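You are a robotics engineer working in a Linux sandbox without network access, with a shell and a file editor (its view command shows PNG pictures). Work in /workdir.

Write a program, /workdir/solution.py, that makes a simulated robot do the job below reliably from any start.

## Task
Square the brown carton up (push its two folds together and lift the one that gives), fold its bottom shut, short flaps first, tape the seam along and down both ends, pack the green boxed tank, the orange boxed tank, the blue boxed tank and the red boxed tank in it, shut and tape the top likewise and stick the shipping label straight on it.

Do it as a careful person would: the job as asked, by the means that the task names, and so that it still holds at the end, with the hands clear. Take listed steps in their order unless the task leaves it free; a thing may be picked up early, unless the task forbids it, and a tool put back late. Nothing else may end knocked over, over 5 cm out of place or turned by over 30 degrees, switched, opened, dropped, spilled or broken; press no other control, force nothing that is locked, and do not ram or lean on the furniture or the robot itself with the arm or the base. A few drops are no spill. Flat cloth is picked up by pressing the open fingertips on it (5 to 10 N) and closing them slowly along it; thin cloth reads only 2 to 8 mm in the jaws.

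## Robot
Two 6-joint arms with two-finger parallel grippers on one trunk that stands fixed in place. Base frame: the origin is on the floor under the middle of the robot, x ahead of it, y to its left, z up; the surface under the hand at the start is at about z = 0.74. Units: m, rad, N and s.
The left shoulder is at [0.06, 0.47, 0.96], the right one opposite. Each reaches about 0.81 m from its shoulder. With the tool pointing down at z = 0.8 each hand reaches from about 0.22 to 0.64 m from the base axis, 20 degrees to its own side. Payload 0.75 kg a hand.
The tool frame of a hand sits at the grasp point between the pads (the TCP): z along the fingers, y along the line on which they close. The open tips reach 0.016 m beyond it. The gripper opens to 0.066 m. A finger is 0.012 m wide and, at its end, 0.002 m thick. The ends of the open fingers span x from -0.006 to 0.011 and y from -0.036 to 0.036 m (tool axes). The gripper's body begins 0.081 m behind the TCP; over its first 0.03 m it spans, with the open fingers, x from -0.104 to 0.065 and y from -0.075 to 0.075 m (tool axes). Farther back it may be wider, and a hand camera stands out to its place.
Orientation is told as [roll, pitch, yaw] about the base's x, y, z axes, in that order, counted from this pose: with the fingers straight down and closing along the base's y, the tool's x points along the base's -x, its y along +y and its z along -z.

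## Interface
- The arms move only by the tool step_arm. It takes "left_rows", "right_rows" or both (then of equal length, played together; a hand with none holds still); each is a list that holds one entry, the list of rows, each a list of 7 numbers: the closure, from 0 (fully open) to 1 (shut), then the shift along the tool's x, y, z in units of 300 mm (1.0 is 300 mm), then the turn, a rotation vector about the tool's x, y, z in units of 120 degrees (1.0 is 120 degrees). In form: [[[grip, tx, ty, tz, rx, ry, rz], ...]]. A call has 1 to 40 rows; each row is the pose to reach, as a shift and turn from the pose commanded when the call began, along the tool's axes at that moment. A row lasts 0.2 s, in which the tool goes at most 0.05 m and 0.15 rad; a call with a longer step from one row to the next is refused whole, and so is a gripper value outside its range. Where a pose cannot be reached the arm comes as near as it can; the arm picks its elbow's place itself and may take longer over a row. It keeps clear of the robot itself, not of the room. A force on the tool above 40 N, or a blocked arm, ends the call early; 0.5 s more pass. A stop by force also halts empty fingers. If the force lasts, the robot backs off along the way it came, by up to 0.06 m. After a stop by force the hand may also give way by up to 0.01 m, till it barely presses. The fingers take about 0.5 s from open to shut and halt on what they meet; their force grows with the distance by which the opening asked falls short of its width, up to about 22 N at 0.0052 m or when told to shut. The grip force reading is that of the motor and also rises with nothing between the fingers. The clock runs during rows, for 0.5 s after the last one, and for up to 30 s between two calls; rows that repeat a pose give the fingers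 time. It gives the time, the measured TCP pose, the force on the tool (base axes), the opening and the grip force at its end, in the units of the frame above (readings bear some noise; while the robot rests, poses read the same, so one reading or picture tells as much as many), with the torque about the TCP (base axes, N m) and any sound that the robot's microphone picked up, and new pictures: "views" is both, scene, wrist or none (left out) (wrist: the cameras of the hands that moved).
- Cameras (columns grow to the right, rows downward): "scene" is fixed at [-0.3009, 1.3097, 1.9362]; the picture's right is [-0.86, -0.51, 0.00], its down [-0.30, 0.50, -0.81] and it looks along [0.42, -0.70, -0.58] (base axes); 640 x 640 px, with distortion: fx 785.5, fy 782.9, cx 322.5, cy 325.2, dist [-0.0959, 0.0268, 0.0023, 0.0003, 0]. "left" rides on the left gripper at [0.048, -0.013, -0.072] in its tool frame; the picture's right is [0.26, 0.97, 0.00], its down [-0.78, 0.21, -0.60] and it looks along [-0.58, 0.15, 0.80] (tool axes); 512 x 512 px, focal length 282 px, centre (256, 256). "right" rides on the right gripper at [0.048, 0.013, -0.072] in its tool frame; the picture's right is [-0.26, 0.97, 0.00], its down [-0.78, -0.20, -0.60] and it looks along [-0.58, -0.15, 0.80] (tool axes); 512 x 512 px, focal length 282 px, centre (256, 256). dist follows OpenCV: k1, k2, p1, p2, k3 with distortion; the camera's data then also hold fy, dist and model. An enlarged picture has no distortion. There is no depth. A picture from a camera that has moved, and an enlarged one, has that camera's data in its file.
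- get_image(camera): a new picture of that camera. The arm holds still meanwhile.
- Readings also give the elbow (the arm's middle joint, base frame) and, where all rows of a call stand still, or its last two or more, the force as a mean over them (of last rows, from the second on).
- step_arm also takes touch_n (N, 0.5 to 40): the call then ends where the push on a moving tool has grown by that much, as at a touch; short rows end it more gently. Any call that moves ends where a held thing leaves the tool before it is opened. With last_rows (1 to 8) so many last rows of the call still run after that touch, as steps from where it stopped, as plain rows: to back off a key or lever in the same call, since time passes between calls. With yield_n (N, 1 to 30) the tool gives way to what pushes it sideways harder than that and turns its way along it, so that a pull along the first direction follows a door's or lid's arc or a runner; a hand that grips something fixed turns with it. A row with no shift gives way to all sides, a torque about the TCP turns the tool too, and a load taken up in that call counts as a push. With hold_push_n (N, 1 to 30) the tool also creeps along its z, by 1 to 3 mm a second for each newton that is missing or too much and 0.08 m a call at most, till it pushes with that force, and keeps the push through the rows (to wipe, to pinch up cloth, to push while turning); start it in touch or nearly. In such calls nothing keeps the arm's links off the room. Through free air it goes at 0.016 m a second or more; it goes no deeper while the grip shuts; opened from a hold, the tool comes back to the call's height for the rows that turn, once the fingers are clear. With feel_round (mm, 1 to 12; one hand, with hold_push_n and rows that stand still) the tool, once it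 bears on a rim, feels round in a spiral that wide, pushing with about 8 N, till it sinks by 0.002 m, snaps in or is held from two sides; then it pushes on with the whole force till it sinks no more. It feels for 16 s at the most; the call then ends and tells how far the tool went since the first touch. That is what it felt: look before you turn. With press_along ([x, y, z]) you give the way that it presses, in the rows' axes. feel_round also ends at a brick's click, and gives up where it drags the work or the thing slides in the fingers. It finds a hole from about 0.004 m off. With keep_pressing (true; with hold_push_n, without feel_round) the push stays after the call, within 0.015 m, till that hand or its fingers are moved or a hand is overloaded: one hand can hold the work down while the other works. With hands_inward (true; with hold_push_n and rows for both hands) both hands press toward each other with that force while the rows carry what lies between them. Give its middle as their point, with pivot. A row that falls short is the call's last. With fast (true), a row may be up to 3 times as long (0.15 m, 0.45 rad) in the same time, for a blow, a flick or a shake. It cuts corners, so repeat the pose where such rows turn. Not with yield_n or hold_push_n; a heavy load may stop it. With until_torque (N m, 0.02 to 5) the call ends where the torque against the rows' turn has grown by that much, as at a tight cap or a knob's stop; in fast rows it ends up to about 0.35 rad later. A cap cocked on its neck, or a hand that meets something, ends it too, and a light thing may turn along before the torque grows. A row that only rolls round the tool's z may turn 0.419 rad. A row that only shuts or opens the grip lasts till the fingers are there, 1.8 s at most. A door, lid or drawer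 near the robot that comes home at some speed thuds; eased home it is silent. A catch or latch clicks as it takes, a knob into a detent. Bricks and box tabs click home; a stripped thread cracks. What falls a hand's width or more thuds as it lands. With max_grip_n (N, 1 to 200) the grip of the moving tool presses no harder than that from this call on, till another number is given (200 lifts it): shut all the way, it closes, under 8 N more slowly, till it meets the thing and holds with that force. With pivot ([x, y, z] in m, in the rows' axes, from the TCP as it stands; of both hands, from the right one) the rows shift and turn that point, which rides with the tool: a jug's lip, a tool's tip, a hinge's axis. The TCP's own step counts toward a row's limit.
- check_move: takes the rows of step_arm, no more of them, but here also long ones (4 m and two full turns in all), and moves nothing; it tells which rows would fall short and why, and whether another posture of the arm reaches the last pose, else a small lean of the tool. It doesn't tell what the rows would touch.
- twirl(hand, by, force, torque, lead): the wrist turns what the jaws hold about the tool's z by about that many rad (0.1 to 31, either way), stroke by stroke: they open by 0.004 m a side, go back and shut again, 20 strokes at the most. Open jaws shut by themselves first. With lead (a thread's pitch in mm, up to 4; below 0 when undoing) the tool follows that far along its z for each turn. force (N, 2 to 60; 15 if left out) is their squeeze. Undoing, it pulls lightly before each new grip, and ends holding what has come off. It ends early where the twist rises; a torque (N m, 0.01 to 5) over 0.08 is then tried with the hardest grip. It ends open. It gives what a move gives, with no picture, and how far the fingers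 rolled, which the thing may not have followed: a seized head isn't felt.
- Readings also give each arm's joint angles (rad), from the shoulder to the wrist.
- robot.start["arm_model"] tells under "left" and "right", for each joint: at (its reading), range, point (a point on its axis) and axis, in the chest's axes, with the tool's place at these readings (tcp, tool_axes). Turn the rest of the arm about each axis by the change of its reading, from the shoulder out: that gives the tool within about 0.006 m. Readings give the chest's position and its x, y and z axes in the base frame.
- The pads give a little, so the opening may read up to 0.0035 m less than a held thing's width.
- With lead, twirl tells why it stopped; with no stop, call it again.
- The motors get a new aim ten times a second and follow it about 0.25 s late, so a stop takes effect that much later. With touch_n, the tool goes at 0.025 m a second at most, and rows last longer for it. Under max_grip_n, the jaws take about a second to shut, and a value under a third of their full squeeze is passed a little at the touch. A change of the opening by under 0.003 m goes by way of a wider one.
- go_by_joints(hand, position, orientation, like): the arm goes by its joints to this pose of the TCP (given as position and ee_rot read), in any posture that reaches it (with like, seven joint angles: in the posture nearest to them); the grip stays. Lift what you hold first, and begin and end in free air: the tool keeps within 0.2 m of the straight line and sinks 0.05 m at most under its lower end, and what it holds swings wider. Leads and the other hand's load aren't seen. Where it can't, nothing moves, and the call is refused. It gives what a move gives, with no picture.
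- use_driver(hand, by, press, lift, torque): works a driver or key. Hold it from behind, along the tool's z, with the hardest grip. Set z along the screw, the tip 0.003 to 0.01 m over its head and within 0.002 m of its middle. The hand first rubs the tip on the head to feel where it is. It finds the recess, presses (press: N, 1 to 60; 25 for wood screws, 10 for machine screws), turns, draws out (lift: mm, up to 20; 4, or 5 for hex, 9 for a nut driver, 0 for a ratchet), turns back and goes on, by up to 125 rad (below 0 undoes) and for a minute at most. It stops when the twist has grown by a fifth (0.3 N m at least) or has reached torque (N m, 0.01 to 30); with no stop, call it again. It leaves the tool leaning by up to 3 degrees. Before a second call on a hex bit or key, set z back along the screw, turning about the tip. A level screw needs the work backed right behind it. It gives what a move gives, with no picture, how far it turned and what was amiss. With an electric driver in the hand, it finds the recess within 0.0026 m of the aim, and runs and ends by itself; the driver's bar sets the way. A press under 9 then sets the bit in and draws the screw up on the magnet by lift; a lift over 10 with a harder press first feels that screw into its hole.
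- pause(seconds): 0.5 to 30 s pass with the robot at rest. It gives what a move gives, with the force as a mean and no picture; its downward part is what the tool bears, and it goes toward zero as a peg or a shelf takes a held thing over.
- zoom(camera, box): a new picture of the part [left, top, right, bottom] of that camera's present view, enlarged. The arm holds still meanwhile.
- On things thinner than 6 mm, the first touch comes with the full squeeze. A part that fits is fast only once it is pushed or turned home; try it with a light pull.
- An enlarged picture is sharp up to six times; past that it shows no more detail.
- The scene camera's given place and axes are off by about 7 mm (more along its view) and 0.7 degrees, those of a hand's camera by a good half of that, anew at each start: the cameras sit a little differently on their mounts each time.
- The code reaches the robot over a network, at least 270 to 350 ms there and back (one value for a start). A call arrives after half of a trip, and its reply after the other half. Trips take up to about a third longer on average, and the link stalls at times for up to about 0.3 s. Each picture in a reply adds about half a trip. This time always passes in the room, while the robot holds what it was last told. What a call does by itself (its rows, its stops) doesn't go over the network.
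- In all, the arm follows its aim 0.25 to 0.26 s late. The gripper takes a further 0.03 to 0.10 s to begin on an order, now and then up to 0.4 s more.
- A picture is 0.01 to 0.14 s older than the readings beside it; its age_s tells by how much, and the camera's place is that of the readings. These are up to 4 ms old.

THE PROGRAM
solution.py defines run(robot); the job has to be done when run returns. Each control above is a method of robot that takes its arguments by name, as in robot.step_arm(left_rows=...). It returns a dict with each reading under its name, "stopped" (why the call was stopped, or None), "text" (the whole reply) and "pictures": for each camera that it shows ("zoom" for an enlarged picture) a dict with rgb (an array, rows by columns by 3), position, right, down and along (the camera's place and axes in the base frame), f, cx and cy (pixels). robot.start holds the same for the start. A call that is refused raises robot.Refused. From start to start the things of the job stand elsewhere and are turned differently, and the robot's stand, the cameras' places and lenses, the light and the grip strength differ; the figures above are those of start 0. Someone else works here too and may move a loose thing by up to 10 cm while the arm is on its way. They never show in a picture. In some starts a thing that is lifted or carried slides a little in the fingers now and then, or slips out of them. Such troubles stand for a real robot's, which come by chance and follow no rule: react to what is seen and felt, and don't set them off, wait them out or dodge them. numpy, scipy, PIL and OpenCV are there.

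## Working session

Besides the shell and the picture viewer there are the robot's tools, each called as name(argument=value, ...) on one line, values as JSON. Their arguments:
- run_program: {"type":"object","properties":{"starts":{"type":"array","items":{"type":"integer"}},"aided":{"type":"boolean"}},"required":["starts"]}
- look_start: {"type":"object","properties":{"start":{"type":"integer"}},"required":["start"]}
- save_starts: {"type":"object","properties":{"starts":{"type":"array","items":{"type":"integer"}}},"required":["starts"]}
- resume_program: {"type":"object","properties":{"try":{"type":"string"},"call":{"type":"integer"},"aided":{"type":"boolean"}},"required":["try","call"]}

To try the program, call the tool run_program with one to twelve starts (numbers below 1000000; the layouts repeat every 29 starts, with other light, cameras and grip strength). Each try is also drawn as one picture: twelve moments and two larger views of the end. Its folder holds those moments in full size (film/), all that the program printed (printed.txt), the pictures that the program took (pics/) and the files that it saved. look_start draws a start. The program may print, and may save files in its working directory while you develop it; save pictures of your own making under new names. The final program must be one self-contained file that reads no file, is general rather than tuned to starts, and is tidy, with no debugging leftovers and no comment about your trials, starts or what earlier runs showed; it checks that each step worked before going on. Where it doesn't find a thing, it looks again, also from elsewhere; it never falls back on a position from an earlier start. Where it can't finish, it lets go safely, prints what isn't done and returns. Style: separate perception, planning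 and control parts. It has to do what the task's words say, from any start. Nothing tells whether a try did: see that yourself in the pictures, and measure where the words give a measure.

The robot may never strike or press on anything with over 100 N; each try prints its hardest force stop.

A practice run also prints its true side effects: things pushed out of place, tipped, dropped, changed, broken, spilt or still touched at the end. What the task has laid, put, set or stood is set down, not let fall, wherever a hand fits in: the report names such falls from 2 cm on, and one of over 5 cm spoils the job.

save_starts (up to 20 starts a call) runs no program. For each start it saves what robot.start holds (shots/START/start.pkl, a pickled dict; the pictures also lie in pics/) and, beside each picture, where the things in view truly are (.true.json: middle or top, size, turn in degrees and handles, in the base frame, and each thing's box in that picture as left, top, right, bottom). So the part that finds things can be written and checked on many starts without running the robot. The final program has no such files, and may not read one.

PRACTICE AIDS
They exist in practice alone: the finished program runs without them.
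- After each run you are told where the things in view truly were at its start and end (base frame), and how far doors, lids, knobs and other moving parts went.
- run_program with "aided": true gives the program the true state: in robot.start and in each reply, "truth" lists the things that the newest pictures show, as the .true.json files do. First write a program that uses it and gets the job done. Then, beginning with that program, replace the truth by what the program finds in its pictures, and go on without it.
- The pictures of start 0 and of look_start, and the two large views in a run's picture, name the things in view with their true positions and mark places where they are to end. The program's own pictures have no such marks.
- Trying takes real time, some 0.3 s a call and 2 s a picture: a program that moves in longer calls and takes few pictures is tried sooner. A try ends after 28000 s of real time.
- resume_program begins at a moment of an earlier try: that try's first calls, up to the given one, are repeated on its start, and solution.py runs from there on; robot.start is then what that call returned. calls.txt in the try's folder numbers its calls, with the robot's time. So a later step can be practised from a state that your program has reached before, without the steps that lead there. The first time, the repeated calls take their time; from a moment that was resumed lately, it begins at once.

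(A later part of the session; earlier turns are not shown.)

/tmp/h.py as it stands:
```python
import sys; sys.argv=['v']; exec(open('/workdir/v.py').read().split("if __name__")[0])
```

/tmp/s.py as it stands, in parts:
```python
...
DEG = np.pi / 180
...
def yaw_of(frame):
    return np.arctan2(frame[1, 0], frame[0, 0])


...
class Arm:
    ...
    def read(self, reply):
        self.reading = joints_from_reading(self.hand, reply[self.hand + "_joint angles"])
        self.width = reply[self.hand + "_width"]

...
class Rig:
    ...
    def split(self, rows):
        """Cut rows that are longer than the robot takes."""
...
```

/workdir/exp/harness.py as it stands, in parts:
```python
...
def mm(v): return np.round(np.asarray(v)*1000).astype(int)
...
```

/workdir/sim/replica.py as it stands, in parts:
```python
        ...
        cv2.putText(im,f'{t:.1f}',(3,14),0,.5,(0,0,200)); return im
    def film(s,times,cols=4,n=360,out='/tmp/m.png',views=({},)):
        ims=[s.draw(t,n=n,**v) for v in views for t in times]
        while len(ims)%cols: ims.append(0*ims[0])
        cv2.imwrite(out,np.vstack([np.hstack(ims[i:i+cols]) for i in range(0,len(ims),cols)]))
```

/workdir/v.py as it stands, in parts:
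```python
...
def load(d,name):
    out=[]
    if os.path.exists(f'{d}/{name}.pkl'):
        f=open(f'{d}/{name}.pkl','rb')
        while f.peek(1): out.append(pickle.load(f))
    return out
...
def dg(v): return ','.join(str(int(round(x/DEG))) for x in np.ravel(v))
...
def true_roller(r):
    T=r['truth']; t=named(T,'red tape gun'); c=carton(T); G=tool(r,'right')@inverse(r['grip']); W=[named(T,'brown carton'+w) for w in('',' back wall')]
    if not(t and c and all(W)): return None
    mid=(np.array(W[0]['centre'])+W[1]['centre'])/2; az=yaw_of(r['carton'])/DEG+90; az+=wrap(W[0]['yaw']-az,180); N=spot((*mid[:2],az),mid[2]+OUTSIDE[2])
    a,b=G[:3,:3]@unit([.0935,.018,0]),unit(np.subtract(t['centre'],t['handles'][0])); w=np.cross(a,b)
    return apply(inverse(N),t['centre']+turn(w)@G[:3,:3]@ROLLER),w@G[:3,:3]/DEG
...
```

run_program(starts=[0,3,4,10,12,14,15,18], aided=true)

```text
start 0: the program ran to its end; ended at 144 s after 64 calls; force stops 1, the hardest at 40 N; side effects: order carton left is still touched; order carton right is still touched; picture: runs/059_start0/film.png
truly, at the start (base frame, m): brown carton middle [0.44, 0.07, 0.742], turned -90.0 degrees; boxed tank middle [0.35, 0.275, 0.761], turned 3.0 degrees; brown carton inside top [0.395, 0.07, 0.823], turned -90.0 degrees; boxed tank middle [0.32, 0.394, 0.761], turned 75.0 degrees; boxed tank middle [0.482, 0.33, 0.761], turned 173.0 degrees; boxed tank middle [0.459, 0.461, 0.761], turned 29.0 degrees; shipping label middle [0.555, -0.45, 0.815], turned -90.0 degrees; brown carton back bottom flap middle [0.349, -0.09, 0.751], turned to 0.0 degrees (shut 90.0, open 0.0); brown carton front bottom flap middle [0.349, 0.07, 0.742], turned to 0.0 degrees (shut 90.0, open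 0.0); brown carton left bottom flap middle [0.353, 0.115, 0.748], turned to 0.0 degrees (shut 90.0, open 0.0); brown carton back wall middle [0.44, -0.09, 0.751], turned to 178.0 degrees (shut 90.0, open 0.0); brown carton left wall middle [0.44, 0.115, 0.748], turned to 2.0 degrees (shut 90.0, open 0.0); brown carton back top flap middle [0.531, -0.09, 0.751], turned to 0.0 degrees (shut 90.0, open 0.0); brown carton front top flap middle [0.531, 0.07, 0.742], turned to 0.0 degrees (shut 90.0, open 0.0); brown carton left top flap middle [0.527, 0.115, 0.748], turned to 0.0 degrees (shut 90.0, open 0.0); spray mask middle [0.375, 0.62, 0.754], turned -89.0 degrees
truly, at the end (base frame, m): brown carton middle [0.465, 0.085, 0.743], turned -89.0 degrees; boxed tank middle [0.347, 0.283, 0.761], turned 7.0 degrees; brown carton inside top [0.421, 0.083, 0.825], turned -89.0 degrees; boxed tank middle [0.32, 0.394, 0.761], turned 75.0 degrees; boxed tank middle [0.482, 0.33, 0.761], turned 173.0 degrees; boxed tank middle [0.459, 0.461, 0.761], turned 29.0 degrees; shipping label middle [0.555, -0.45, 0.815], turned -90.0 degrees; brown carton left wall middle [0.463, 0.183, 0.821], turned to 69.7 degrees (shut 90.0, open 0.0); brown carton right wall middle [0.469, -0.07, 0.819], turned to 69.7 degrees (shut 90.0, open 0.0); brown carton left bottom flap middle [0.376, 0.182, 0.822], turned to 0.0 degrees (shut 90.0, open 0.0); brown carton left top flap middle [0.551, 0.186, 0.82], turned to -1.1 degrees (shut 90.0, open 0.0); brown carton right bottom flap middle [0.382, -0.072, 0.819], turned to -0.0 degrees (shut 90.0, open 0.0); brown carton right top flap middle [0.556, -0.068, 0.817], turned to -0.0 degrees (shut 90.0, open 0.0); brown carton back wall middle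 [0.468, 0.029, 0.896], turned to 110.3 degrees (shut 90.0, open 0.0); brown carton back bottom flap middle [0.376, 0.027, 0.897], turned to 0.0 degrees (shut 90.0, open 0.0); brown carton back top flap middle [0.559, 0.031, 0.895], turned to 0.0 degrees (shut 90.0, open 0.0)
truly, parts that move: brown carton back bottom flap turns from 90 (shut) to 0 (open) degrees: 0 at the start, 0 to 0 on the way, 0 at the end; brown carton front bottom flap turns from 90 (shut) to 0 (open) degrees: 0 at the start, 0 to 0.2 on the way, 0.2 at the end; brown carton left bottom flap turns from 90 (shut) to 0 (open) degrees: 0 at the start, 0 to 0 on the way, 0 at the end; brown carton back wall turns from 90 (shut) to 0 (open) degrees: 178 at the start, 110.3 to 178 on the way, 110.3 at the end; brown carton left wall turns from 90 (shut) to 0 (open) degrees: 2 at the start, 2 to 69.7 on the way, 69.7 at the end; brown carton back top flap turns from 90 (shut) to 0 (open) degrees: 0 at the start, 0 to 0 on the way, 0 at the end; brown carton front top flap turns from 90 (shut) to 0 (open) degrees: 0 at the start, 0 to 1.5 on the way, 0.7 at the end; brown carton left top flap turns from 90 (shut) to 0 (open) degrees: 0 at the start, -1.1 to 0 on the way, -1.1 at the end

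start 3: the program ran to its end; ended at 960 s after 429 calls; force stops 0; side effects: order carton back top is still touched; tape gun is still touched; picture: runs/059_start3/film.png
truly, at the start (base frame, m): brown carton middle [0.441, 0.073, 0.742], turned -78.0 degrees; boxed tank middle [0.407, 0.259, 0.761], turned 3.0 degrees; boxed tank middle [0.392, 0.397, 0.761], turned -83.0 degrees; boxed tank middle [0.561, 0.28, 0.761], turned 2.0 degrees; boxed tank middle [0.502, 0.407, 0.761], turned -58.0 degrees; shipping label middle [0.721, -0.443, 0.815], turned -100.0 degrees; brown carton front bottom flap middle [0.352, 0.054, 0.742], turned to 0.0 degrees (shut 90.0, open 0.0); brown carton back bottom flap middle [0.385, -0.102, 0.751], turned to 0.0 degrees (shut 90.0, open 0.0); brown carton left bottom flap middle [0.346, 0.099, 0.748], turned to 0.0 degrees (shut 90.0, open 0.0); brown carton back wall middle [0.474, -0.083, 0.751], turned to 178.0 degrees (shut 90.0, open 0.0); brown carton left wall middle [0.432, 0.117, 0.748], turned to 2.0 degrees (shut 90.0, open 0.0); brown carton front top flap middle [0.531, 0.092, 0.742], turned to 0.0 degrees (shut 90.0, open 0.0); brown carton back top flap middle [0.564, -0.064, 0.751], turned to 0.0 degrees (shut 90.0, open 0.0); brown carton left top flap middle [0.517, 0.136, 0.748], turned to 0.0 degrees (shut 90.0, open 0.0); spray mask middle [0.425, 0.62, 0.754], turned -89.0 degrees; spray mask middle [0.495, 0.62, 0.754], turned -88.0 degrees
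truly, at the end (base frame, m): brown carton middle [0.364, -0.102, 0.792], turned 138.0 degrees; shipping label middle [0.721, -0.443, 0.815], turned -100.0 degrees; brown carton back top flap middle [0.442, -0.006, 0.843], turned to 90.3 degrees (shut 90.0, open 0.0); red tape gun middle [0.274, 0.081, 0.992], turned -43.0 degrees; brown carton right top flap middle [0.354, 0.02, 0.839], turned to 90.0 degrees (shut 90.0, open 0.0); brown carton front top flap middle [0.391, -0.071, 0.843], turned to 90.3 degrees (shut 90.0, open 0.0); brown carton left top flap middle [0.479, -0.098, 0.839], turned to 90.0 degrees (shut 90.0, open 0.0); brown carton left wall middle [0.51, -0.124, 0.792], turned to 87.6 degrees (shut 90.0, open 0.0); leaflet middle [0.741, 0.249, 0.873], turned -89.0 degrees
truly, parts that move: brown carton front bottom flap turns from 90 (shut) to 0 (open) degrees: 0 at the start, -1.5 to 90.3 on the way, 90 at the end; brown carton back bottom flap turns from 90 (shut) to 0 (open) degrees: 0 at the start, -0.4 to 90.3 on the way, 90 at the end; brown carton left bottom flap turns from 90 (shut) to 0 (open) degrees: 0 at the start, 0 to 127.1 on the way, 89.7 at the end; brown carton back wall turns from 90 (shut) to 0 (open) degrees: 178 at the start, 45 to 178 on the way, 92.4 at the end; brown carton left wall turns from 90 (shut) to 0 (open) degrees: 2 at the start, 2 to 135 on the way, 87.6 at the end; brown carton front top flap turns from 90 (shut) to 0 (open) degrees: 0 at the start, -33.7 to 90.3 on the way, 90.3 at the end; brown carton back top flap turns from 90 (shut) to 0 (open) degrees: 0 at the start, -32.1 to 90.3 on the way, 90.3 at the end; brown carton left top flap turns from 90 (shut) to 0 (open) degrees: 0 at the start,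 -0.1 to 122.4 on the way, 90 at the end

start 4: the program ran to its end; ended at 979 s after 439 calls; force stops 0; side effects: order carton back top is still touched; tape gun is still touched; picture: runs/059_start4/film.png
truly, at the start (base frame, m): brown carton middle [0.49, -0.03, 0.742], turned -90.0 degrees; boxed tank middle [0.482, 0.366, 0.761], turned 4.0 degrees; brown carton inside top [0.445, -0.03, 0.823], turned -90.0 degrees; boxed tank middle [0.368, 0.331, 0.761], turned 84.0 degrees; boxed tank middle [0.437, 0.182, 0.761], turned -2.0 degrees; boxed tank middle [0.547, 0.27, 0.761], turned 2.0 degrees; shipping label middle [0.605, -0.55, 0.815], turned -90.0 degrees; brown carton front bottom flap middle [0.399, -0.03, 0.742], turned to 0.0 degrees (shut 90.0, open 0.0); brown carton left bottom flap middle [0.403, 0.015, 0.748], turned to 0.0 degrees (shut 90.0, open 0.0); brown carton back bottom flap middle [0.399, -0.19, 0.751], turned to 0.0 degrees (shut 90.0, open 0.0); brown carton left wall middle [0.49, 0.015, 0.748], turned to 2.0 degrees (shut 90.0, open 0.0); brown carton right bottom flap middle [0.403, -0.235, 0.745], turned to -0.0 degrees (shut 90.0, open 0.0); brown carton back wall middle [0.49, -0.19, 0.751], turned to 178.0 degrees (shut 90.0, open 0.0); brown carton right wall middle [0.49, -0.235, 0.745], turned to 2.0 degrees (shut 90.0, open 0.0); brown carton left top flap middle [0.577, 0.015, 0.748], turned to 0.0 degrees (shut 90.0, open 0.0); brown carton front top flap middle [0.581, -0.03, 0.742], turned to 0.0 degrees (shut 90.0, open 0.0)
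truly, at the end (base frame, m): brown carton middle [0.38, -0.112, 0.792], turned 135.0 degrees; shipping label middle [0.605, -0.55, 0.815], turned -90.0 degrees; brown carton back top flap middle [0.463, -0.021, 0.843], turned to 90.3 degrees (shut 90.0, open 0.0); red tape gun middle [0.281, 0.07, 0.979], turned -49.0 degrees; brown carton right top flap middle [0.377, 0.01, 0.839], turned to 90.0 degrees (shut 90.0, open 0.0); brown carton front top flap middle [0.409, -0.084, 0.843], turned to 90.3 degrees (shut 90.0, open 0.0); brown carton left top flap middle [0.495, -0.115, 0.839], turned to 90.0 degrees (shut 90.0, open 0.0); brown carton left wall middle [0.525, -0.143, 0.792], turned to 87.6 degrees (shut 90.0, open 0.0); leaflet middle [0.734, 0.16, 0.873], turned -90.0 degrees
truly, parts that move: brown carton front bottom flap turns from 90 (shut) to 0 (open) degrees: 0 at the start, -1.4 to 90.3 on the way, 90 at the end; brown carton left bottom flap turns from 90 (shut) to 0 (open) degrees: 0 at the start, -0.4 to 126.5 on the way, 89.7 at the end; brown carton back bottom flap turns from 90 (shut) to 0 (open) degrees: 0 at the start, -0.5 to 90.3 on the way, 90 at the end; brown carton left wall turns from 90 (shut) to 0 (open) degrees: 2 at the start, 2 to 135 on the way, 87.6 at the end; brown carton right bottom flap turns from 90 (shut) to 0 (open) degrees: -0 at the start, -0 to 127.5 on the way, 89.7 at the end; brown carton back wall turns from 90 (shut) to 0 (open) degrees: 178 at the start, 45 to 178 on the way, 92.4 at the end; brown carton right wall turns from 90 (shut) to 0 (open) degrees: 2 at the start, 2 to 135 on the way, 87.6 at the end; brown carton left top flap turns from 90 (shut) to 0 (open) degrees: 0 at the start, 0 to 126.2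 on the way, 90 at the end

start 10: the program ran to its end; ended at 1209 s after 598 calls; force stops 0; side effects: none; picture: runs/059_start10/film.png
truly, at the start (base frame, m): brown carton middle [0.444, -0.12, 0.742], turned -80.0 degrees; boxed tank middle [0.363, 0.107, 0.761], turned 116.0 degrees; brown carton inside top [0.4, -0.128, 0.823], turned -80.0 degrees; boxed tank middle [0.339, 0.251, 0.761], turned 113.0 degrees; boxed tank middle [0.51, 0.085, 0.761], turned -20.0 degrees; boxed tank middle [0.501, 0.21, 0.761], turned -116.0 degrees; shipping label middle [0.66, -0.533, 0.815], turned -85.0 degrees; brown carton back bottom flap middle [0.381, -0.293, 0.751], turned to 0.0 degrees (shut 90.0, open 0.0); brown carton back wall middle [0.471, -0.277, 0.751], turned to 178.0 degrees (shut 90.0, open 0.0); brown carton back top flap middle [0.561, -0.262, 0.751], turned to 0.0 degrees (shut 90.0, open 0.0); brown carton front bottom flap middle [0.354, -0.136, 0.742], turned to 0.0 degrees (shut 90.0, open 0.0); brown carton left bottom flap middle [0.35, -0.091, 0.748], turned to 0.0 degrees (shut 90.0, open 0.0); brown carton left wall middle [0.436, -0.075, 0.748], turned to 2.0 degrees (shut 90.0, open 0.0); red tape gun middle [0.428, -0.48, 0.769], turned 3.0 degrees; brown carton front top flap middle [0.534, -0.104, 0.742], turned to 0.0 degrees (shut 90.0, open 0.0); brown carton left top flap middle [0.522, -0.06, 0.748], turned to 0.0 degrees (shut 90.0, open 0.0)
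truly, at the end (base frame, m): brown carton middle [0.365, -0.102, 0.792], turned 137.0 degrees; shipping label middle [0.407, -0.086, 0.845], turned 50.0 degrees; brown carton right top flap middle [0.356, 0.02, 0.839], turned to 89.9 degrees (shut 90.0, open 0.0); brown carton right wall middle [0.326, 0.047, 0.792], turned to 87.6 degrees (shut 90.0, open 0.0); brown carton front top flap middle [0.392, -0.072, 0.843], turned to 90.2 degrees (shut 90.0, open 0.0); brown carton back top flap middle [0.444, -0.008, 0.843], turned to 90.0 degrees (shut 90.0, open 0.0); brown carton left top flap middle [0.48, -0.1, 0.839], turned to 89.9 degrees (shut 90.0, open 0.0); brown carton back wall middle [0.472, 0.022, 0.792], turned to 92.4 degrees (shut 90.0, open 0.0); brown carton front bottom flap middle [0.392, -0.072, 0.742], turned to 90.0 degrees (shut 90.0, open 0.0); brown carton left wall middle [0.511, -0.126, 0.792], turned to 87.6 degrees (shut 90.0, open 0.0); spray mask middle [0.375, 0.47, 0.754], turned -89.0 degrees; red tape gun middle [0.45, -0.501, 0.769], turned -18.0 degrees; spray mask middle [0.445, 0.47, 0.754], turned -88.0 degrees; leaflet middle [0.685, 0.11, 0.873], turned -90.0 degrees
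truly, parts that move: brown carton back bottom flap turns from 90 (shut) to 0 (open) degrees: 0 at the start, -0.6 to 90.3 on the way, 90 at the end; brown carton back wall turns from 90 (shut) to 0 (open) degrees: 178 at the start, 45 to 178 on the way, 92.4 at the end; brown carton back top flap turns from 90 (shut) to 0 (open) degrees: 0 at the start, -32.6 to 90.3 on the way, 90 at the end; brown carton front bottom flap turns from 90 (shut) to 0 (open) degrees: 0 at the start, -1.5 to 90.3 on the way, 90 at the end; brown carton left bottom flap turns from 90 (shut) to 0 (open) degrees: 0 at the start, 0 to 126.3 on the way, 89.7 at the end; brown carton left wall turns from 90 (shut) to 0 (open) degrees: 2 at the start, 2 to 135 on the way, 87.6 at the end; brown carton front top flap turns from 90 (shut) to 0 (open) degrees: 0 at the start, -34 to 90.3 on the way, 90.2 at the end; brown carton left top flap turns from 90 (shut) to 0 (open) degrees: 0 at the start, -0.1 to 126.3 on the way, 89.9 at the end

start 12: the program ran to its end; ended at 222 s after 99 calls; force stops 0; side effects: none; picture: runs/059_start12/film.png
truly, at the start (base frame, m): brown carton middle [0.504, 0.06, 0.742], turned -94.0 degrees; boxed tank middle [0.418, 0.271, 0.761], turned 143.0 degrees; brown carton inside top [0.459, 0.063, 0.823], turned -94.0 degrees; boxed tank middle [0.49, 0.406, 0.761], turned 14.0 degrees; boxed tank middle [0.569, 0.293, 0.761], turned -171.0 degrees; boxed tank middle [0.632, 0.414, 0.761], turned 84.0 degrees; shipping label middle [0.655, -0.45, 0.815], turned -90.0 degrees; brown carton back bottom flap middle [0.402, -0.093, 0.751], turned to 0.0 degrees (shut 90.0, open 0.0); brown carton front bottom flap middle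 [0.413, 0.066, 0.742], turned to 0.0 degrees (shut 90.0, open 0.0); brown carton left bottom flap middle [0.419, 0.111, 0.748], turned to 0.0 degrees (shut 90.0, open 0.0); brown carton back wall middle [0.494, -0.099, 0.751], turned to 178.0 degrees (shut 90.0, open 0.0); brown carton left wall middle [0.507, 0.105, 0.748], turned to 2.0 degrees (shut 90.0, open 0.0); brown carton back top flap middle [0.585, -0.105, 0.751], turned to 0.0 degrees (shut 90.0, open 0.0); spray mask middle [0.475, 0.62, 0.754], turned -89.0 degrees; brown carton front top flap middle [0.595, 0.054, 0.742], turned to 0.0 degrees (shut 90.0, open 0.0); brown carton left top flap middle [0.594, 0.1, 0.748], turned to 0.0 degrees (shut 90.0, open 0.0)
truly, at the end (base frame, m): brown carton middle [0.455, 0.077, 0.742], turned -90.0 degrees; boxed tank middle [0.413, 0.273, 0.761], turned 142.0 degrees; brown carton inside top [0.411, 0.076, 0.823], turned -90.0 degrees; boxed tank middle [0.49, 0.406, 0.761], turned 14.0 degrees; boxed tank middle [0.569, 0.293, 0.761], turned -171.0 degrees; boxed tank middle [0.632, 0.414, 0.761], turned 84.0 degrees; shipping label middle [0.655, -0.45, 0.815], turned -90.0 degrees; brown carton left bottom flap middle [0.367, 0.128, 0.776], turned to -0.5 degrees (shut 90.0, open 0.0)
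truly, parts that move: brown carton back bottom flap turns from 90 (shut) to 0 (open) degrees: 0 at the start, -0.1 to 0 on the way, -0.1 at the end; brown carton front bottom flap turns from 90 (shut) to 0 (open) degrees: 0 at the start, 0 to 1.2 on the way, 1 at the end; brown carton left bottom flap turns from 90 (shut) to 0 (open) degrees: 0 at the start, -0.5 to 0 on the way, -0.5 at the end; brown carton back wall turns from 90 (shut) to 0 (open) degrees: 178 at the start, 101.6 to 178 on the way, 158 at the end; brown carton left wall turns from 90 (shut) to 0 (open) degrees: 2 at the start, 2 to 78.4 on the way, 22 at the end; brown carton back top flap turns from 90 (shut) to 0 (open) degrees: 0 at the start, 0 to 0 on the way, 0 at the end; brown carton front top flap turns from 90 (shut) to 0 (open) degrees: 0 at the start, 0 to 0.1 on the way, 0.1 at the end; brown carton left top flap turns from 90 (shut) to 0 (open) degrees: 0 at the start, 0 to 0 on the way, 0 at the end

start 14: the program ran to its end; ended at 425 s after 186 calls; force stops 0; side effects: order carton back bottom is still touched; tape gun is still touched; picture: runs/059_start14/film.png
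truly, at the start (base frame, m): brown carton middle [0.359, 0.076, 0.742], turned -89.0 degrees; boxed tank middle [0.346, 0.295, 0.761], turned 71.0 degrees; brown carton inside top [0.314, 0.075, 0.823], turned -89.0 degrees; boxed tank middle [0.351, 0.457, 0.761], turned 101.0 degrees; boxed tank middle [0.47, 0.277, 0.761], turned 11.0 degrees; boxed tank middle [0.517, 0.433, 0.761], turned -92.0 degrees; shipping label middle [0.613, -0.47, 0.815], turned -94.0 degrees; brown carton back wall middle [0.361, -0.084, 0.751], turned to 178.0 degrees (shut 90.0, open 0.0); brown carton back bottom flap middle [0.27, -0.085, 0.751], turned to 0.0 degrees (shut 90.0, open 0.0); brown carton back top flap middle [0.452, -0.083, 0.751], turned to 0.0 degrees (shut 90.0, open 0.0); brown carton left wall middle [0.359, 0.121, 0.748], turned to 2.0 degrees (shut 90.0, open 0.0); brown carton front bottom flap middle [0.268, 0.075, 0.742], turned to 0.0 degrees (shut 90.0, open 0.0); brown carton front top flap middle [0.45, 0.077, 0.742], turned to 0.0 degrees (shut 90.0, open 0.0); brown carton left bottom flap middle [0.271, 0.12, 0.748], turned to 0.0 degrees (shut 90.0, open 0.0); brown carton left top flap middle [0.446, 0.122, 0.748], turned to 0.0 degrees (shut 90.0, open 0.0); red tape gun middle [0.467, -0.315, 0.769], turned 1.0 degrees
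truly, at the end (base frame, m): boxed tank middle [0.346, 0.295, 0.761], turned 71.0 degrees; brown carton inside top [0.413, -0.036, 0.916], turned -42.0 degrees; boxed tank middle [0.351, 0.457, 0.761], turned 101.0 degrees; boxed tank middle [0.471, 0.287, 0.761], turned 8.0 degrees; boxed tank middle [0.517, 0.433, 0.761], turned -92.0 degrees; shipping label middle [0.613, -0.47, 0.815], turned -94.0 degrees; brown carton back bottom flap middle [0.444, -0.009, 0.922], turned to 90.3 degrees (shut 90.0, open 0.0); red tape gun middle [0.285, 0.078, 1.074], turned -44.0 degrees; brown carton back wall middle [0.471, 0.021, 0.871], turned to 91.7 degrees (shut 90.0, open 0.0); brown carton left bottom flap middle [0.35, 0.02, 0.918], turned to 90.0 degrees (shut 90.0, open 0.0); brown carton front bottom flap middle [0.385, -0.066, 0.922], turned to 90.3 degrees (shut 90.0, open 0.0); brown carton right bottom flap middle [0.479, -0.095, 0.918], turned to 90.0 degrees (shut 90.0, open 0.0); brown carton left wall middle [0.32, 0.048, 0.871], turned to 88.3 degrees (shut 90.0, open 0.0); brown carton back top flap middle [0.471, 0.022, 0.78], turned to -0.7 degrees (shut 90.0, open 0.0); brown carton left top flap middle [0.32, 0.048, 0.784], turned to 0.0 degrees (shut 90.0, open 0.0); leaflet middle [0.684, 0.26, 0.873], turned -90.0 degrees
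truly, parts that move: brown carton back wall turns from 90 (shut) to 0 (open) degrees: 178 at the start, 45 to 178 on the way, 91.7 at the end; brown carton back bottom flap turns from 90 (shut) to 0 (open) degrees: 0 at the start, -0.3 to 90.3 on the way, 90.3 at the end; brown carton back top flap turns from 90 (shut) to 0 (open) degrees: 0 at the start, -2.8 to 5.6 on the way, -0.7 at the end; brown carton left wall turns from 90 (shut) to 0 (open) degrees: 2 at the start, 2 to 135 on the way, 88.3 at the end; brown carton front bottom flap turns from 90 (shut) to 0 (open) degrees: 0 at the start, -1.5 to 90.3 on the way, 90.3 at the end; brown carton front top flap turns from 90 (shut) to 0 (open) degrees: 0 at the start, 0 to 3.6 on the way, 3.2 at the end; brown carton left bottom flap turns from 90 (shut) to 0 (open) degrees: 0 at the start, 0 to 125.8 on the way, 90 at the end; brown carton left top flap turns from 90 (shut) to 0 (open) degrees: 0 at the start, 0 to 0 on the way, 0 at the end

start 15: the program ran to its end; ended at 1168 s after 570 calls; force stops 0; side effects: none; picture: runs/059_start15/film.png
truly, at the start (base frame, m): brown carton middle [0.465, -0.041, 0.742], turned -91.0 degrees; boxed tank middle [0.406, 0.229, 0.761], turned 169.0 degrees; brown carton inside top [0.421, -0.041, 0.823], turned -91.0 degrees; boxed tank middle [0.364, 0.344, 0.761], turned 10.0 degrees; boxed tank middle [0.547, 0.175, 0.761], turned -3.0 degrees; boxed tank middle [0.512, 0.34, 0.761], turned -6.0 degrees; shipping label middle [0.605, -0.55, 0.815], turned -90.0 degrees; brown carton front bottom flap middle [0.374, -0.04, 0.742], turned to 0.0 degrees (shut 90.0, open 0.0); brown carton back bottom flap middle [0.372, -0.2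, 0.751], turned to 0.0 degrees (shut 90.0, open 0.0); brown carton left bottom flap middle [0.379, 0.005, 0.748], turned to 0.0 degrees (shut 90.0, open 0.0); brown carton right bottom flap middle [0.376, -0.245, 0.745], turned to -0.0 degrees (shut 90.0, open 0.0); brown carton back wall middle [0.464, -0.201, 0.751], turned to 178.0 degrees (shut 90.0, open 0.0); brown carton left wall middle [0.466, 0.004, 0.748], turned to 2.0 degrees (shut 90.0, open 0.0); brown carton right wall middle [0.463, -0.247, 0.745], turned to 2.0 degrees (shut 90.0, open 0.0); brown carton front top flap middle [0.557, -0.042, 0.742], turned to 0.0 degrees (shut 90.0, open 0.0); brown carton left top flap middle [0.553, 0.003, 0.748], turned to 0.0 degrees (shut 90.0, open 0.0)
truly, at the end (base frame, m): brown carton middle [0.368, -0.101, 0.792], turned 137.0 degrees; shipping label middle [0.409, -0.081, 0.845], turned 48.0 degrees; brown carton right top flap middle [0.36, 0.02, 0.839], turned to 89.9 degrees (shut 90.0, open 0.0); brown carton right wall middle [0.329, 0.047, 0.792], turned to 87.6 degrees (shut 90.0, open 0.0); brown carton front top flap middle [0.396, -0.072, 0.843], turned to 90.2 degrees (shut 90.0, open 0.0); brown carton back top flap middle [0.447, -0.007, 0.843], turned to 90.0 degrees (shut 90.0, open 0.0); brown carton left top flap middle [0.484, -0.099, 0.839], turned to 89.9 degrees (shut 90.0, open 0.0); brown carton back wall middle [0.475, 0.023, 0.792], turned to 92.4 degrees (shut 90.0, open 0.0); brown carton front bottom flap middle [0.396, -0.072, 0.742], turned to 90.0 degrees (shut 90.0, open 0.0); brown carton left wall middle [0.515, -0.126, 0.792], turned to 87.6 degrees (shut 90.0, open 0.0); red tape gun middle [0.513, -0.42, 0.769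], turned -3.0 degrees
truly, parts that move: brown carton front bottom flap turns from 90 (shut) to 0 (open) degrees: 0 at the start, -1.5 to 90.3 on the way, 90 at the end; brown carton back bottom flap turns from 90 (shut) to 0 (open) degrees: 0 at the start, -0.2 to 90.3 on the way, 90 at the end; brown carton left bottom flap turns from 90 (shut) to 0 (open) degrees: 0 at the start, -0.2 to 127.1 on the way, 89.7 at the end; brown carton right bottom flap turns from 90 (shut) to 0 (open) degrees: -0 at the start, -0 to 127.6 on the way, 89.7 at the end; brown carton back wall turns from 90 (shut) to 0 (open) degrees: 178 at the start, 45 to 178 on the way, 92.4 at the end; brown carton left wall turns from 90 (shut) to 0 (open) degrees: 2 at the start, 2 to 135 on the way, 87.6 at the end; brown carton right wall turns from 90 (shut) to 0 (open) degrees: 2 at the start, 2 to 135 on the way, 87.6 at the end; brown carton front top flap turns from 90 (shut) to 0 (open) degrees: 0 at the start, -33.4 to 90.3 on the way, 90.2 at the end

start 18: the program ran to its end; ended at 489 s after 220 calls; force stops 0; side effects: tape gun is still touched; picture: runs/059_start18/film.png
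truly, at the start (base frame, m): brown carton middle [0.413, -0.104, 0.742], turned -71.0 degrees; boxed tank middle [0.314, 0.117, 0.761], turned 139.0 degrees; brown carton inside top [0.371, -0.118, 0.823], turned -71.0 degrees; boxed tank middle [0.35, 0.261, 0.761], turned -52.0 degrees; boxed tank middle [0.487, 0.116, 0.761], turned 8.0 degrees; boxed tank middle [0.5, 0.227, 0.761], turned -97.0 degrees; shipping label middle [0.54, -0.617, 0.815], turned -83.0 degrees; brown carton back bottom flap middle [0.38, -0.285, 0.751], turned to 0.0 degrees (shut 90.0, open 0.0); brown carton back wall middle [0.466, -0.254, 0.751], turned to 178.0 degrees (shut 90.0, open 0.0); brown carton front bottom flap middle [0.327, -0.134, 0.742], turned to 0.0 degrees (shut 90.0, open 0.0); brown carton back top flap middle [0.552, -0.224, 0.751], turned to 0.0 degrees (shut 90.0, open 0.0); brown carton left bottom flap middle [0.315, -0.09, 0.748], turned to 0.0 degrees (shut 90.0, open 0.0); brown carton left wall middle [0.398, -0.061, 0.748], turned to 2.0 degrees (shut 90.0, open 0.0); red tape gun middle [0.453, -0.442, 0.769], turned -5.0 degrees; brown carton front top flap middle [0.499, -0.073, 0.742], turned to 0.0 degrees (shut 90.0, open 0.0); brown carton left top flap middle [0.48, -0.032, 0.748], turned to 0.0 degrees (shut 90.0, open 0.0)
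truly, at the end (base frame, m): brown carton middle [0.353, -0.106, 0.871], turned -42.0 degrees; boxed tank middle [0.335, 0.22, 0.761], turned 179.0 degrees; boxed tank middle [0.335, 0.295, 0.761], turned 8.0 degrees; boxed tank middle [0.487, 0.214, 0.761], turned -1.0 degrees; boxed tank middle [0.503, 0.296, 0.761], turned 179.0 degrees; shipping label middle [0.54, -0.617, 0.815], turned -83.0 degrees; red tape gun middle [0.606, -0.223, 1.113], turned 125.0 degrees; brown carton left bottom flap middle [0.345, 0.009, 0.919], turned to 88.8 degrees (shut 90.0, open 0.0); brown carton front bottom flap middle [0.374, -0.082, 0.947], turned to 51.6 degrees (shut 90.0, open 0.0); brown carton back bottom flap middle [0.445, -0.013, 0.947], turned to 53.2 degrees (shut 90.0, open 0.0); brown carton left wall middle [0.315, 0.037, 0.871], turned to 87.6 degrees (shut 90.0, open 0.0); brown carton back wall middle [0.467, 0.012, 0.871], turned to 92.4 degrees (shut 90.0, open 0.0); brown carton right bottom flap middle [0.475, -0.104, 0.919], turned to 88.9 degrees (shut 90.0, open 0.0); brown carton left top flap middle [0.315, 0.037, 0.784], turned to 0.0 degrees (shut 90.0, open 0.0); brown carton front top flap middle [0.354, -0.105, 0.78], turned to 1.7 degrees (shut 90.0, open 0.0); brown carton back top flap middle [0.467, 0.012, 0.78], turned to -0.8 degrees (shut 90.0, open 0.0)
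truly, parts that move: brown carton back bottom flap turns from 90 (shut) to 0 (open) degrees: 0 at the start, 0 to 90.3 on the way, 53.2 at the end; brown carton back wall turns from 90 (shut) to 0 (open) degrees: 178 at the start, 45 to 178 on the way, 92.4 at the end; brown carton front bottom flap turns from 90 (shut) to 0 (open) degrees: 0 at the start, -1.5 to 89.2 on the way, 51.6 at the end; brown carton back top flap turns from 90 (shut) to 0 (open) degrees: 0 at the start, -3.3 to 4.7 on the way, -0.8 at the end; brown carton left bottom flap turns from 90 (shut) to 0 (open) degrees: 0 at the start, -0.3 to 126.8 on the way, 88.8 at the end; brown carton left wall turns from 90 (shut) to 0 (open) degrees: 2 at the start, 2 to 135 on the way, 87.6 at the end; brown carton front top flap turns from 90 (shut) to 0 (open) degrees: 0 at the start, 0 to 1.9 on the way, 1.7 at the end; brown carton left top flap turns from 90 (shut) to 0 (open) degrees: 0 at the start, 0 to 0 on the way, 0 at the end
```

```bash
cd /workdir; ./v.py log 059 | cut -c1-420; for s in 3 4 10 14 15; do echo == $s; python3 - <<E
rows=[l.strip().split(',') for l in open('runs/059_start$s/felt.txt')]
out='';last=None
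for r in rows:
    if r[0]!=last: out+='\n'+r[0]+':'; last=r[0]
    out+=f' {r[1]}({r[3]},{r[4]})'
print(out.strip())
E
done
```

```text
0 | S0@0 | S1@37 edge 245 | FAIL 64 Trouble('stopped in row 11 (left hand): the force on the tool passed its limit at 40 N (the readings are from after the stop); the commanded pose is now the measured one') square_up:238 lift_fold:169 move:1245 play:1281
10 | S0@0 | S1@37 edge 250 | S2@141 | S3@194 | S4@253 | S5@279 | S6@405 | S7@454 | S8@515 | S9@598
12 | S0@0 | S1@37 edge 350 | FAIL 99 Trouble("the carton isn't to be seen") square_up:245 find_carton:76 find:67
14 | S0@0 | S1@37 edge 250 | S2@92 | S3@145 | q [94. 61. 17. -70. 85. 10.] [95. 64. 11. -71. 86. 7.] -3 | FAIL 186 Trouble("the right hand can't reach where it has to go") tape_seam:389 run_tape:376 lead:358 move:1242 rows_for:1147
15 | S0@0 | S1@39 edge 295 | S2@121 | S3@174 | S4@232 | S5@258 | S6@368 | S7@417 | S8@483 | S9@570
18 | S0@0 | S1@37 edge 255 | S2@151 | S3@204 | q [7. 49. 21. 51. 83. -20.] [6. 56. 11. 52. 87. -16.] 0 | FAIL 220 Trouble("the right hand can't reach where it has to go") tape_seam:389 run_tape:364 lead:358 move:1242 rows_for:1147
3 | S0@0 | S1@37 edge 300 | S2@89 | S3@142 | S4@200 | S5@226 | S6@336 | S7@385 | q [96. 68. 29. -78. 81. 23.] [96. 71. 24. -79. 82. 21.] 4 | FAIL 429 Trouble("the right hand can't reach where it has to go") tape_seam:389 run_tape:376 lead:358 move:1242 rows_for:1147
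4 | S0@0 | S1@37 edge 295 | S2@104 | S3@157 | S4@216 | S5@242 | S6@346 | S7@395 | q [95. 70. 26. -78. 81. 21.] [96. 74. 20. -79. 82. 18.] 2 | FAIL 439 Trouble("the right hand can't reach where it has to go") tape_seam:389 run_tape:376 lead:358 move:1242 rows_for:1147
== 3
367: 4.8(-1,0) 4.1(-2,-4) 4.2(-3,-3) 4.0(-4,-4)
369: 3.8(-2,1) 7.7(-4,6) 4.4(-5,1) 5.6(-8,5) 7.5(-9,6)
374: 4.1(-1,-1) 4.6(-6,3) 5.8(-6,6) 9.8(-8,7) 4.4(-5,-1)
377: 4.1(2,-4) 3.5(-6,-5) 4.1(-6,-4) 4.2(-6,-2)
367: 5.0(3,-1) 3.8(1,-7) 4.2(-1,-7) 3.9(0,-6)
369: 2.4(0,-1) 6.8(-1,5) 4.8(-5,4) 5.7(-5,6) 5.4(-4,7)
374: 1.3(-2,-3) 7.0(-2,5) 6.5(-5,3) 3.9(-5,3) 6.0(-6,6) 5.2(-5,7) 9.5(-5,7)
== 4
367: 4.5(0,-2) 4.8(-1,-2) 4.0(-2,-5) 4.1(-3,-5)
369: 4.4(-3,1) 6.0(-8,5) 4.7(-8,4) 5.2(-9,7)
374: 4.9(-3,-1) 3.9(-8,1) 7.0(-8,5) 5.1(-7,3) 4.0(-7,4) 9.1(-9,8) 6.1(-5,2)
377: 4.5(4,-1) 4.2(-3,-2) 4.4(-3,-3) 4.2(-2,-5)
367: 4.3(1,-2) 4.6(-2,-2) 4.3(-1,-4) 4.2(-2,-4)
369: 3.6(-3,1) 7.1(-7,4) 3.5(-5,3) 5.4(-7,8) 5.3(-8,8) 9.0(-12,8)
374: 4.4(-5,-1) 5.9(-7,1) 3.8(-6,1) 4.3(-8,5) 6.9(-7,8) 7.4(-4,6)
== 10
367: 4.8(-1,0) 4.6(-2,-2) 4.4(-5,-2) 4.2(-4,-3)
369: 4.6(-2,1) 4.6(-8,3) 5.9(-8,6) 6.2(-10,6)
374: 6.1(-7,1) 3.3(-7,1) 4.8(-10,6) 5.2(-9,9) 9.8(-11,10) 6.9(-6,4)
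377: 4.1(4,-2) 4.1(-4,-2) 4.5(-4,-1) 4.4(-3,-3)
367: 4.8(1,3) 4.8(-3,1) 4.2(-3,-1) 4.2(-4,-2)
369: 5.1(-1,7) 5.4(-9,8) 6.4(-9,10) 5.8(-10,9) 9.0(-11,10)
374: 8.9(-3,6) 5.1(-6,0) 4.7(-8,2) 5.9(-7,4) 7.9(-6,5)
377: 5.0(4,2) 4.7(-5,-2) 4.6(-1,-3) 4.4(-1,-6)
== 14
367: 4.7(-2,0) 4.5(-1,-2) 4.3(-3,-3) 4.4(-3,-3)
369: 5.6(-2,2) 6.1(-6,3) 6.2(-7,3) 5.3(-9,2)
374: 4.0(-4,1) 4.7(-8,5) 7.3(-8,6) 8.8(-6,3) 3.8(-3,-1) 5.4(-6,3)
== 15
367: 5.3(-1,3) 4.8(2,-1) 3.9(-1,-4) 4.4(-5,-2)
369: 5.3(-2,1) 4.8(-6,4) 5.4(-7,6) 7.2(-11,9)
374: 2.1(-3,1) 7.1(-4,9) 5.8(-9,7) 5.9(-9,7) 8.8(-10,8) 6.8(-6,3)
377: 4.3(4,-2) 4.0(-4,-3) 4.3(-5,-2) 4.4(-4,-3)
367: 5.0(1,0) 4.3(1,-3) 4.2(-1,-3) 4.4(0,-3)
369: 2.6(-1,-3) 5.7(-4,4) 3.6(-7,5) 5.5(-9,9) 5.1(-10,11) 6.8(-10,12)
374: 1.9(0,-3) 3.0(-2,4) 7.7(-3,10) -1.9(-6,8) 11.5(-12,20) 4.6(-9,10) 6.4(-12,13) 13.0(-14,13) 4.0(-4,1)
377: 4.5(5,-2) 4.4(-4,-3) 5.0(-3,-3) 4.3(-4,-7) 4.6(-3,-6)
```

View /workdir/runs/059_start15/film.png

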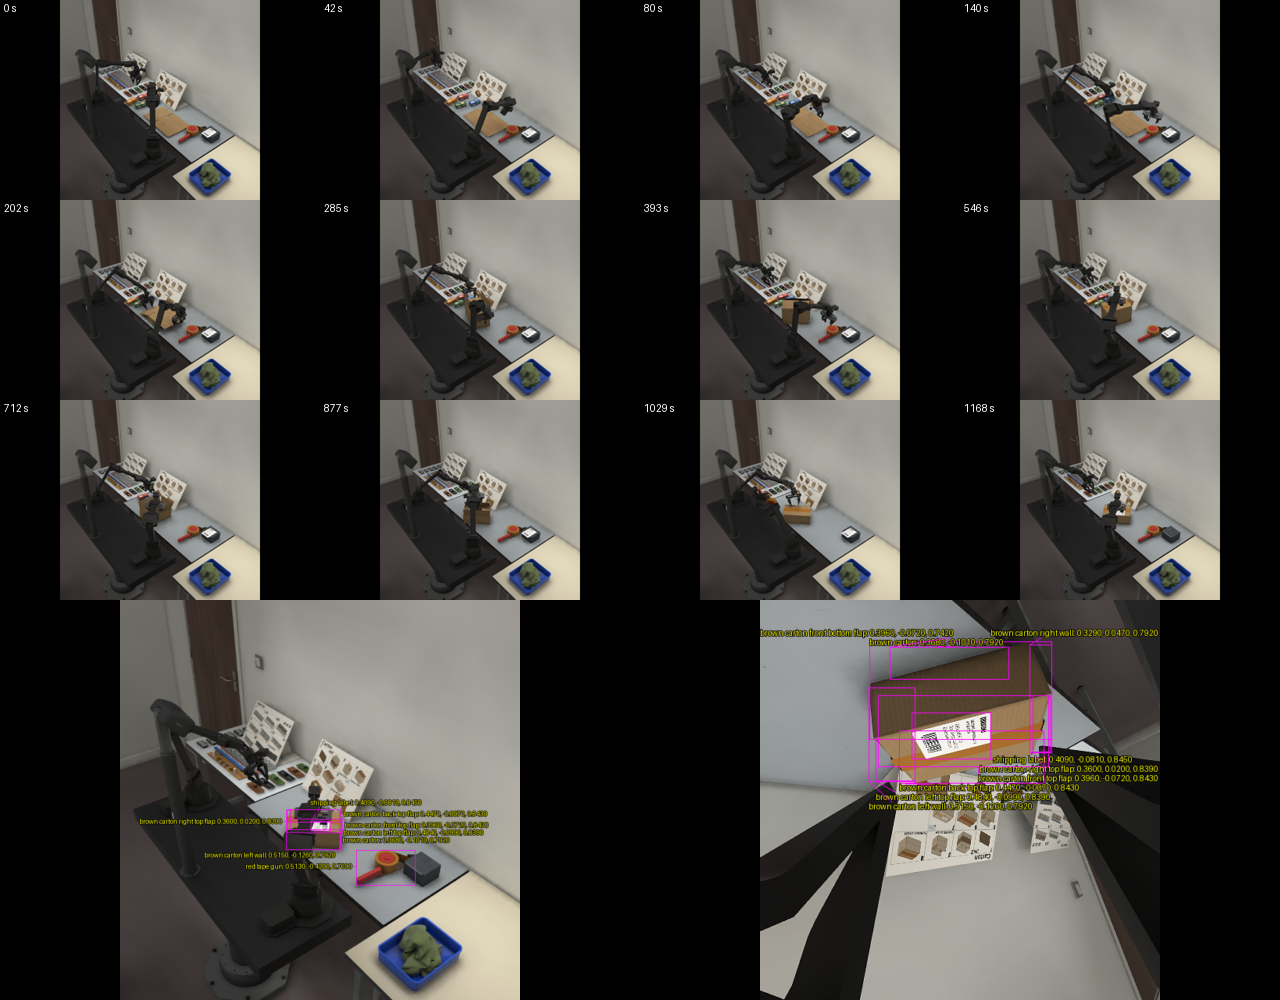

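```bash
cd /workdir && cat > /tmp/t8.py <<'E'
import sys as _s; ARG=_s.argv[1:]
exec(open('/tmp/h.py').read())
ims=[]
for d in ARG:
    M=load(f'runs/{d}','meta')
    sel=[m for m in M if re.match('seam_is|pack|stick',m['who'])]+M[-2:-1]
    for m in sel:
        im=cv2.resize(cv2.imdecode(m['png'],1)[...,::-1],(380,380),interpolation=cv2.INTER_AREA); cv2.putText(im,f"{d[9:]} {m['n']} {m['who']}",(3,14),0,.45,(0,255,255)); ims.append(im)
while len(ims)%4: ims.append(0*ims[0])
cv2.imwrite('/tmp/m.png',np.vstack([np.hstack(ims[i:i+4]) for i in range(0,len(ims),4)]))
E
python3 /tmp/t8.py 059_start15
```

```text
(no output)
```

View /tmp/m.png

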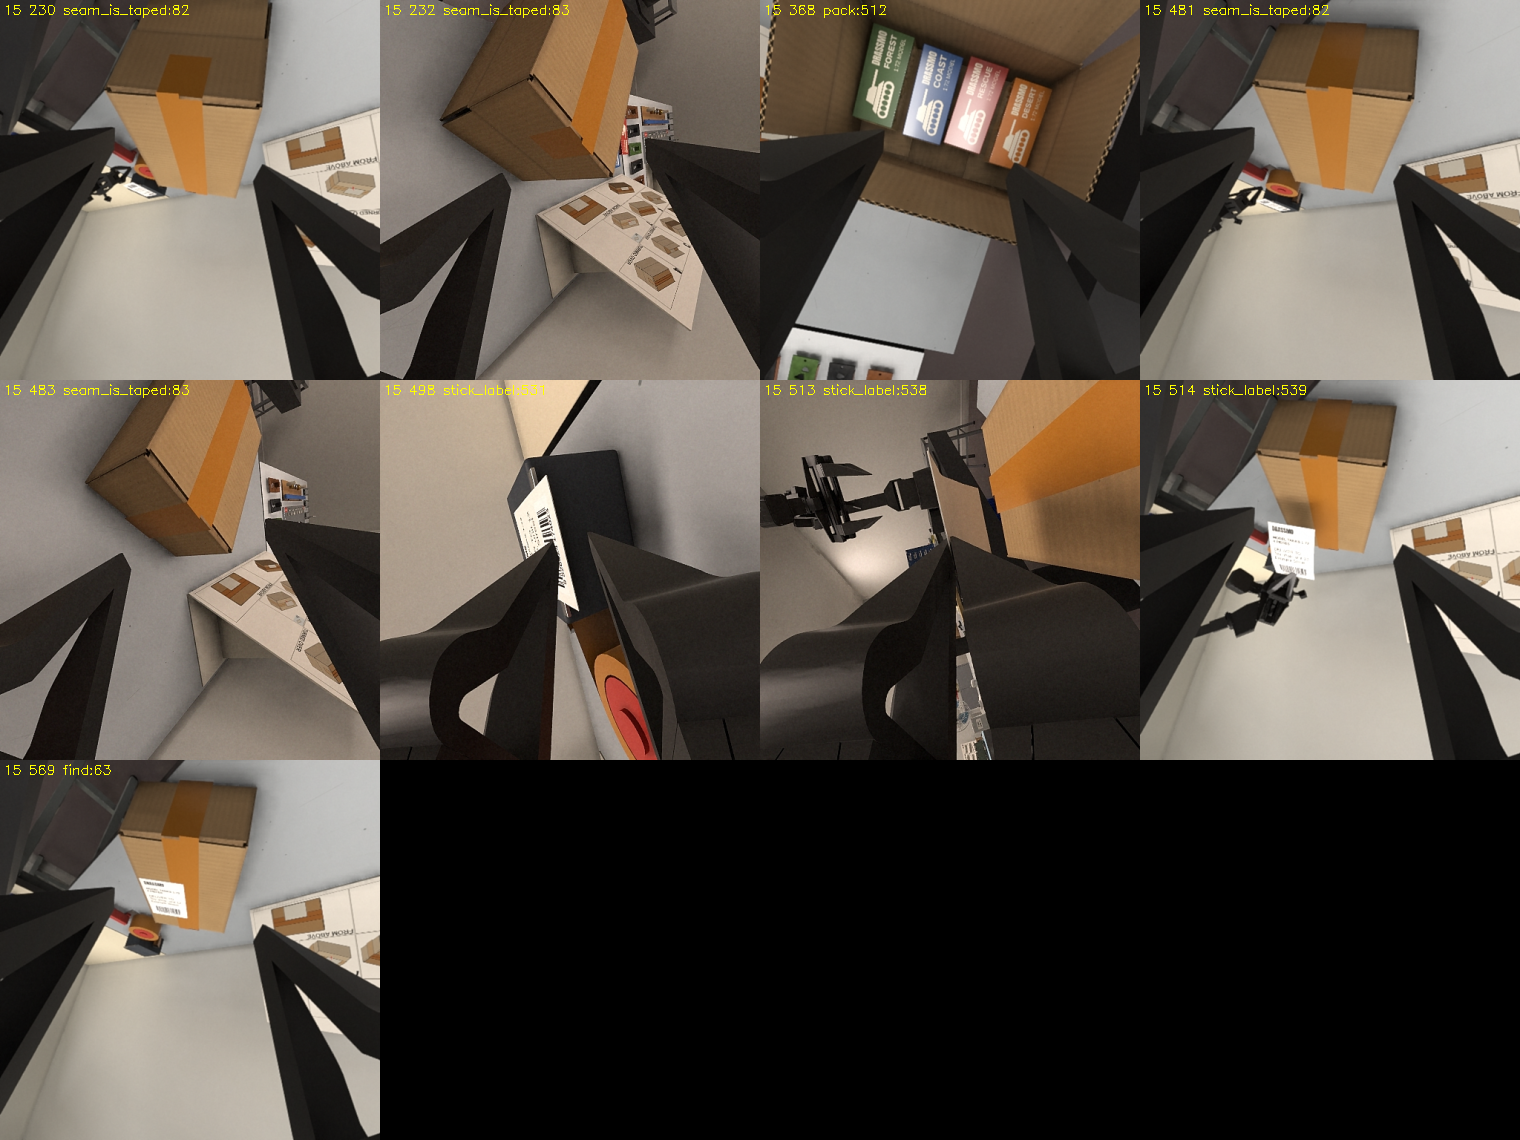

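```bash
cd /workdir && cat > /tmp/t6.py <<'E'
import sys as _s; ARG=_s.argv[1:]
exec(open('/tmp/h.py').read())
import glob
end=.136
for d in sorted(glob.glob(f'runs/{ARG[0]}_*')):
    R=load(d,'rec'); runs=[]
    for a,r in zip(R,R[1:]):
        if r['who'].startswith(('run_tape','go','<lambda')) and a['who'].startswith('seen_grip'): runs.append([])
        if r['who'].startswith('run_tape'): runs[-1].append(r)
    for rs in runs:
        c=rs[0]['carton']; g=rs[0]['grip']
        print(d[9:],'carton',mm(c[:3,3]),round(yaw_of(c)/DEG+90),'dip',round(np.arcsin(-g[2,2])/DEG),'F',round(rs[0]['right_grasp_force']),end=' | ')
        for r in rs:
            t=true_roller(r)
            if t is not None and 'right_rows' in r['args']: print(mm(t[0][:2]),end=' ')
        print('twist',[dg(t[1]*DEG) for r in rs if (t:=true_roller(r)) is not None][::8])
E
python3 /tmp/t6.py 059
```

```text
start10 carton 415,-46,870 138 dip 56 F 33 | twist []
start10 carton 419,-42,794 138 dip 56 F 33 | twist []
start14 carton 417,-38,870 138 dip 56 F 22 | -3,-168 -8,-141 -3,-141 -2,-141 -2,-141 -3,-141 1,-111 -1,-111 -2,-90 -1,-60 -3,-29 -1,-22 4,4 1,39 0,70 -5,96 -3,92 -3,118 twist ['-1,6,-1', '-1,6,3', '-1,5,0']
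start15 carton 412,-42,870 140 dip 56 F 31 | twist []
start15 carton 418,-43,794 138 dip 56 F 33 | twist []
start18 carton 413,-44,870 139 dip 52 F 33 | twist ['-1,4,0']
start3 carton 414,-43,870 138 dip 56 F 25 | 2,-168 -8,-141 -3,-141 -4,-141 -4,-141 -4,-141 -3,-112 -6,-115 -5,-114 -10,-91 -7,-61 -7,-29 -2,-21 0,6 0,37 -1,65 -5,95 -3,121 -4,147 -10,142 -7,142 -4,142 -6,141 -5,183 4,252 twist ['-1,3,-1', '-1,3,4', '0,1,0', '0,1,0']
start3 carton 417,-37,794 137 dip 56 F 25 | -4,-166 -8,-142 -6,-141 -7,-142 -5,-141 -4,-141 -1,-110 -8,-110 -4,-111 -5,-89 -7,-56 -8,-26 -10,-18 -2,-17 -2,13 -4,43 -2,43 -2,73 -3,94 -5,130 twist ['-1,3,0', '0,2,6', '0,1,-1', '0,0,1']
start4 carton 419,-43,870 137 dip 56 F 33 | twist []
start4 carton 419,-39,794 137 dip 56 F 33 | twist []
```

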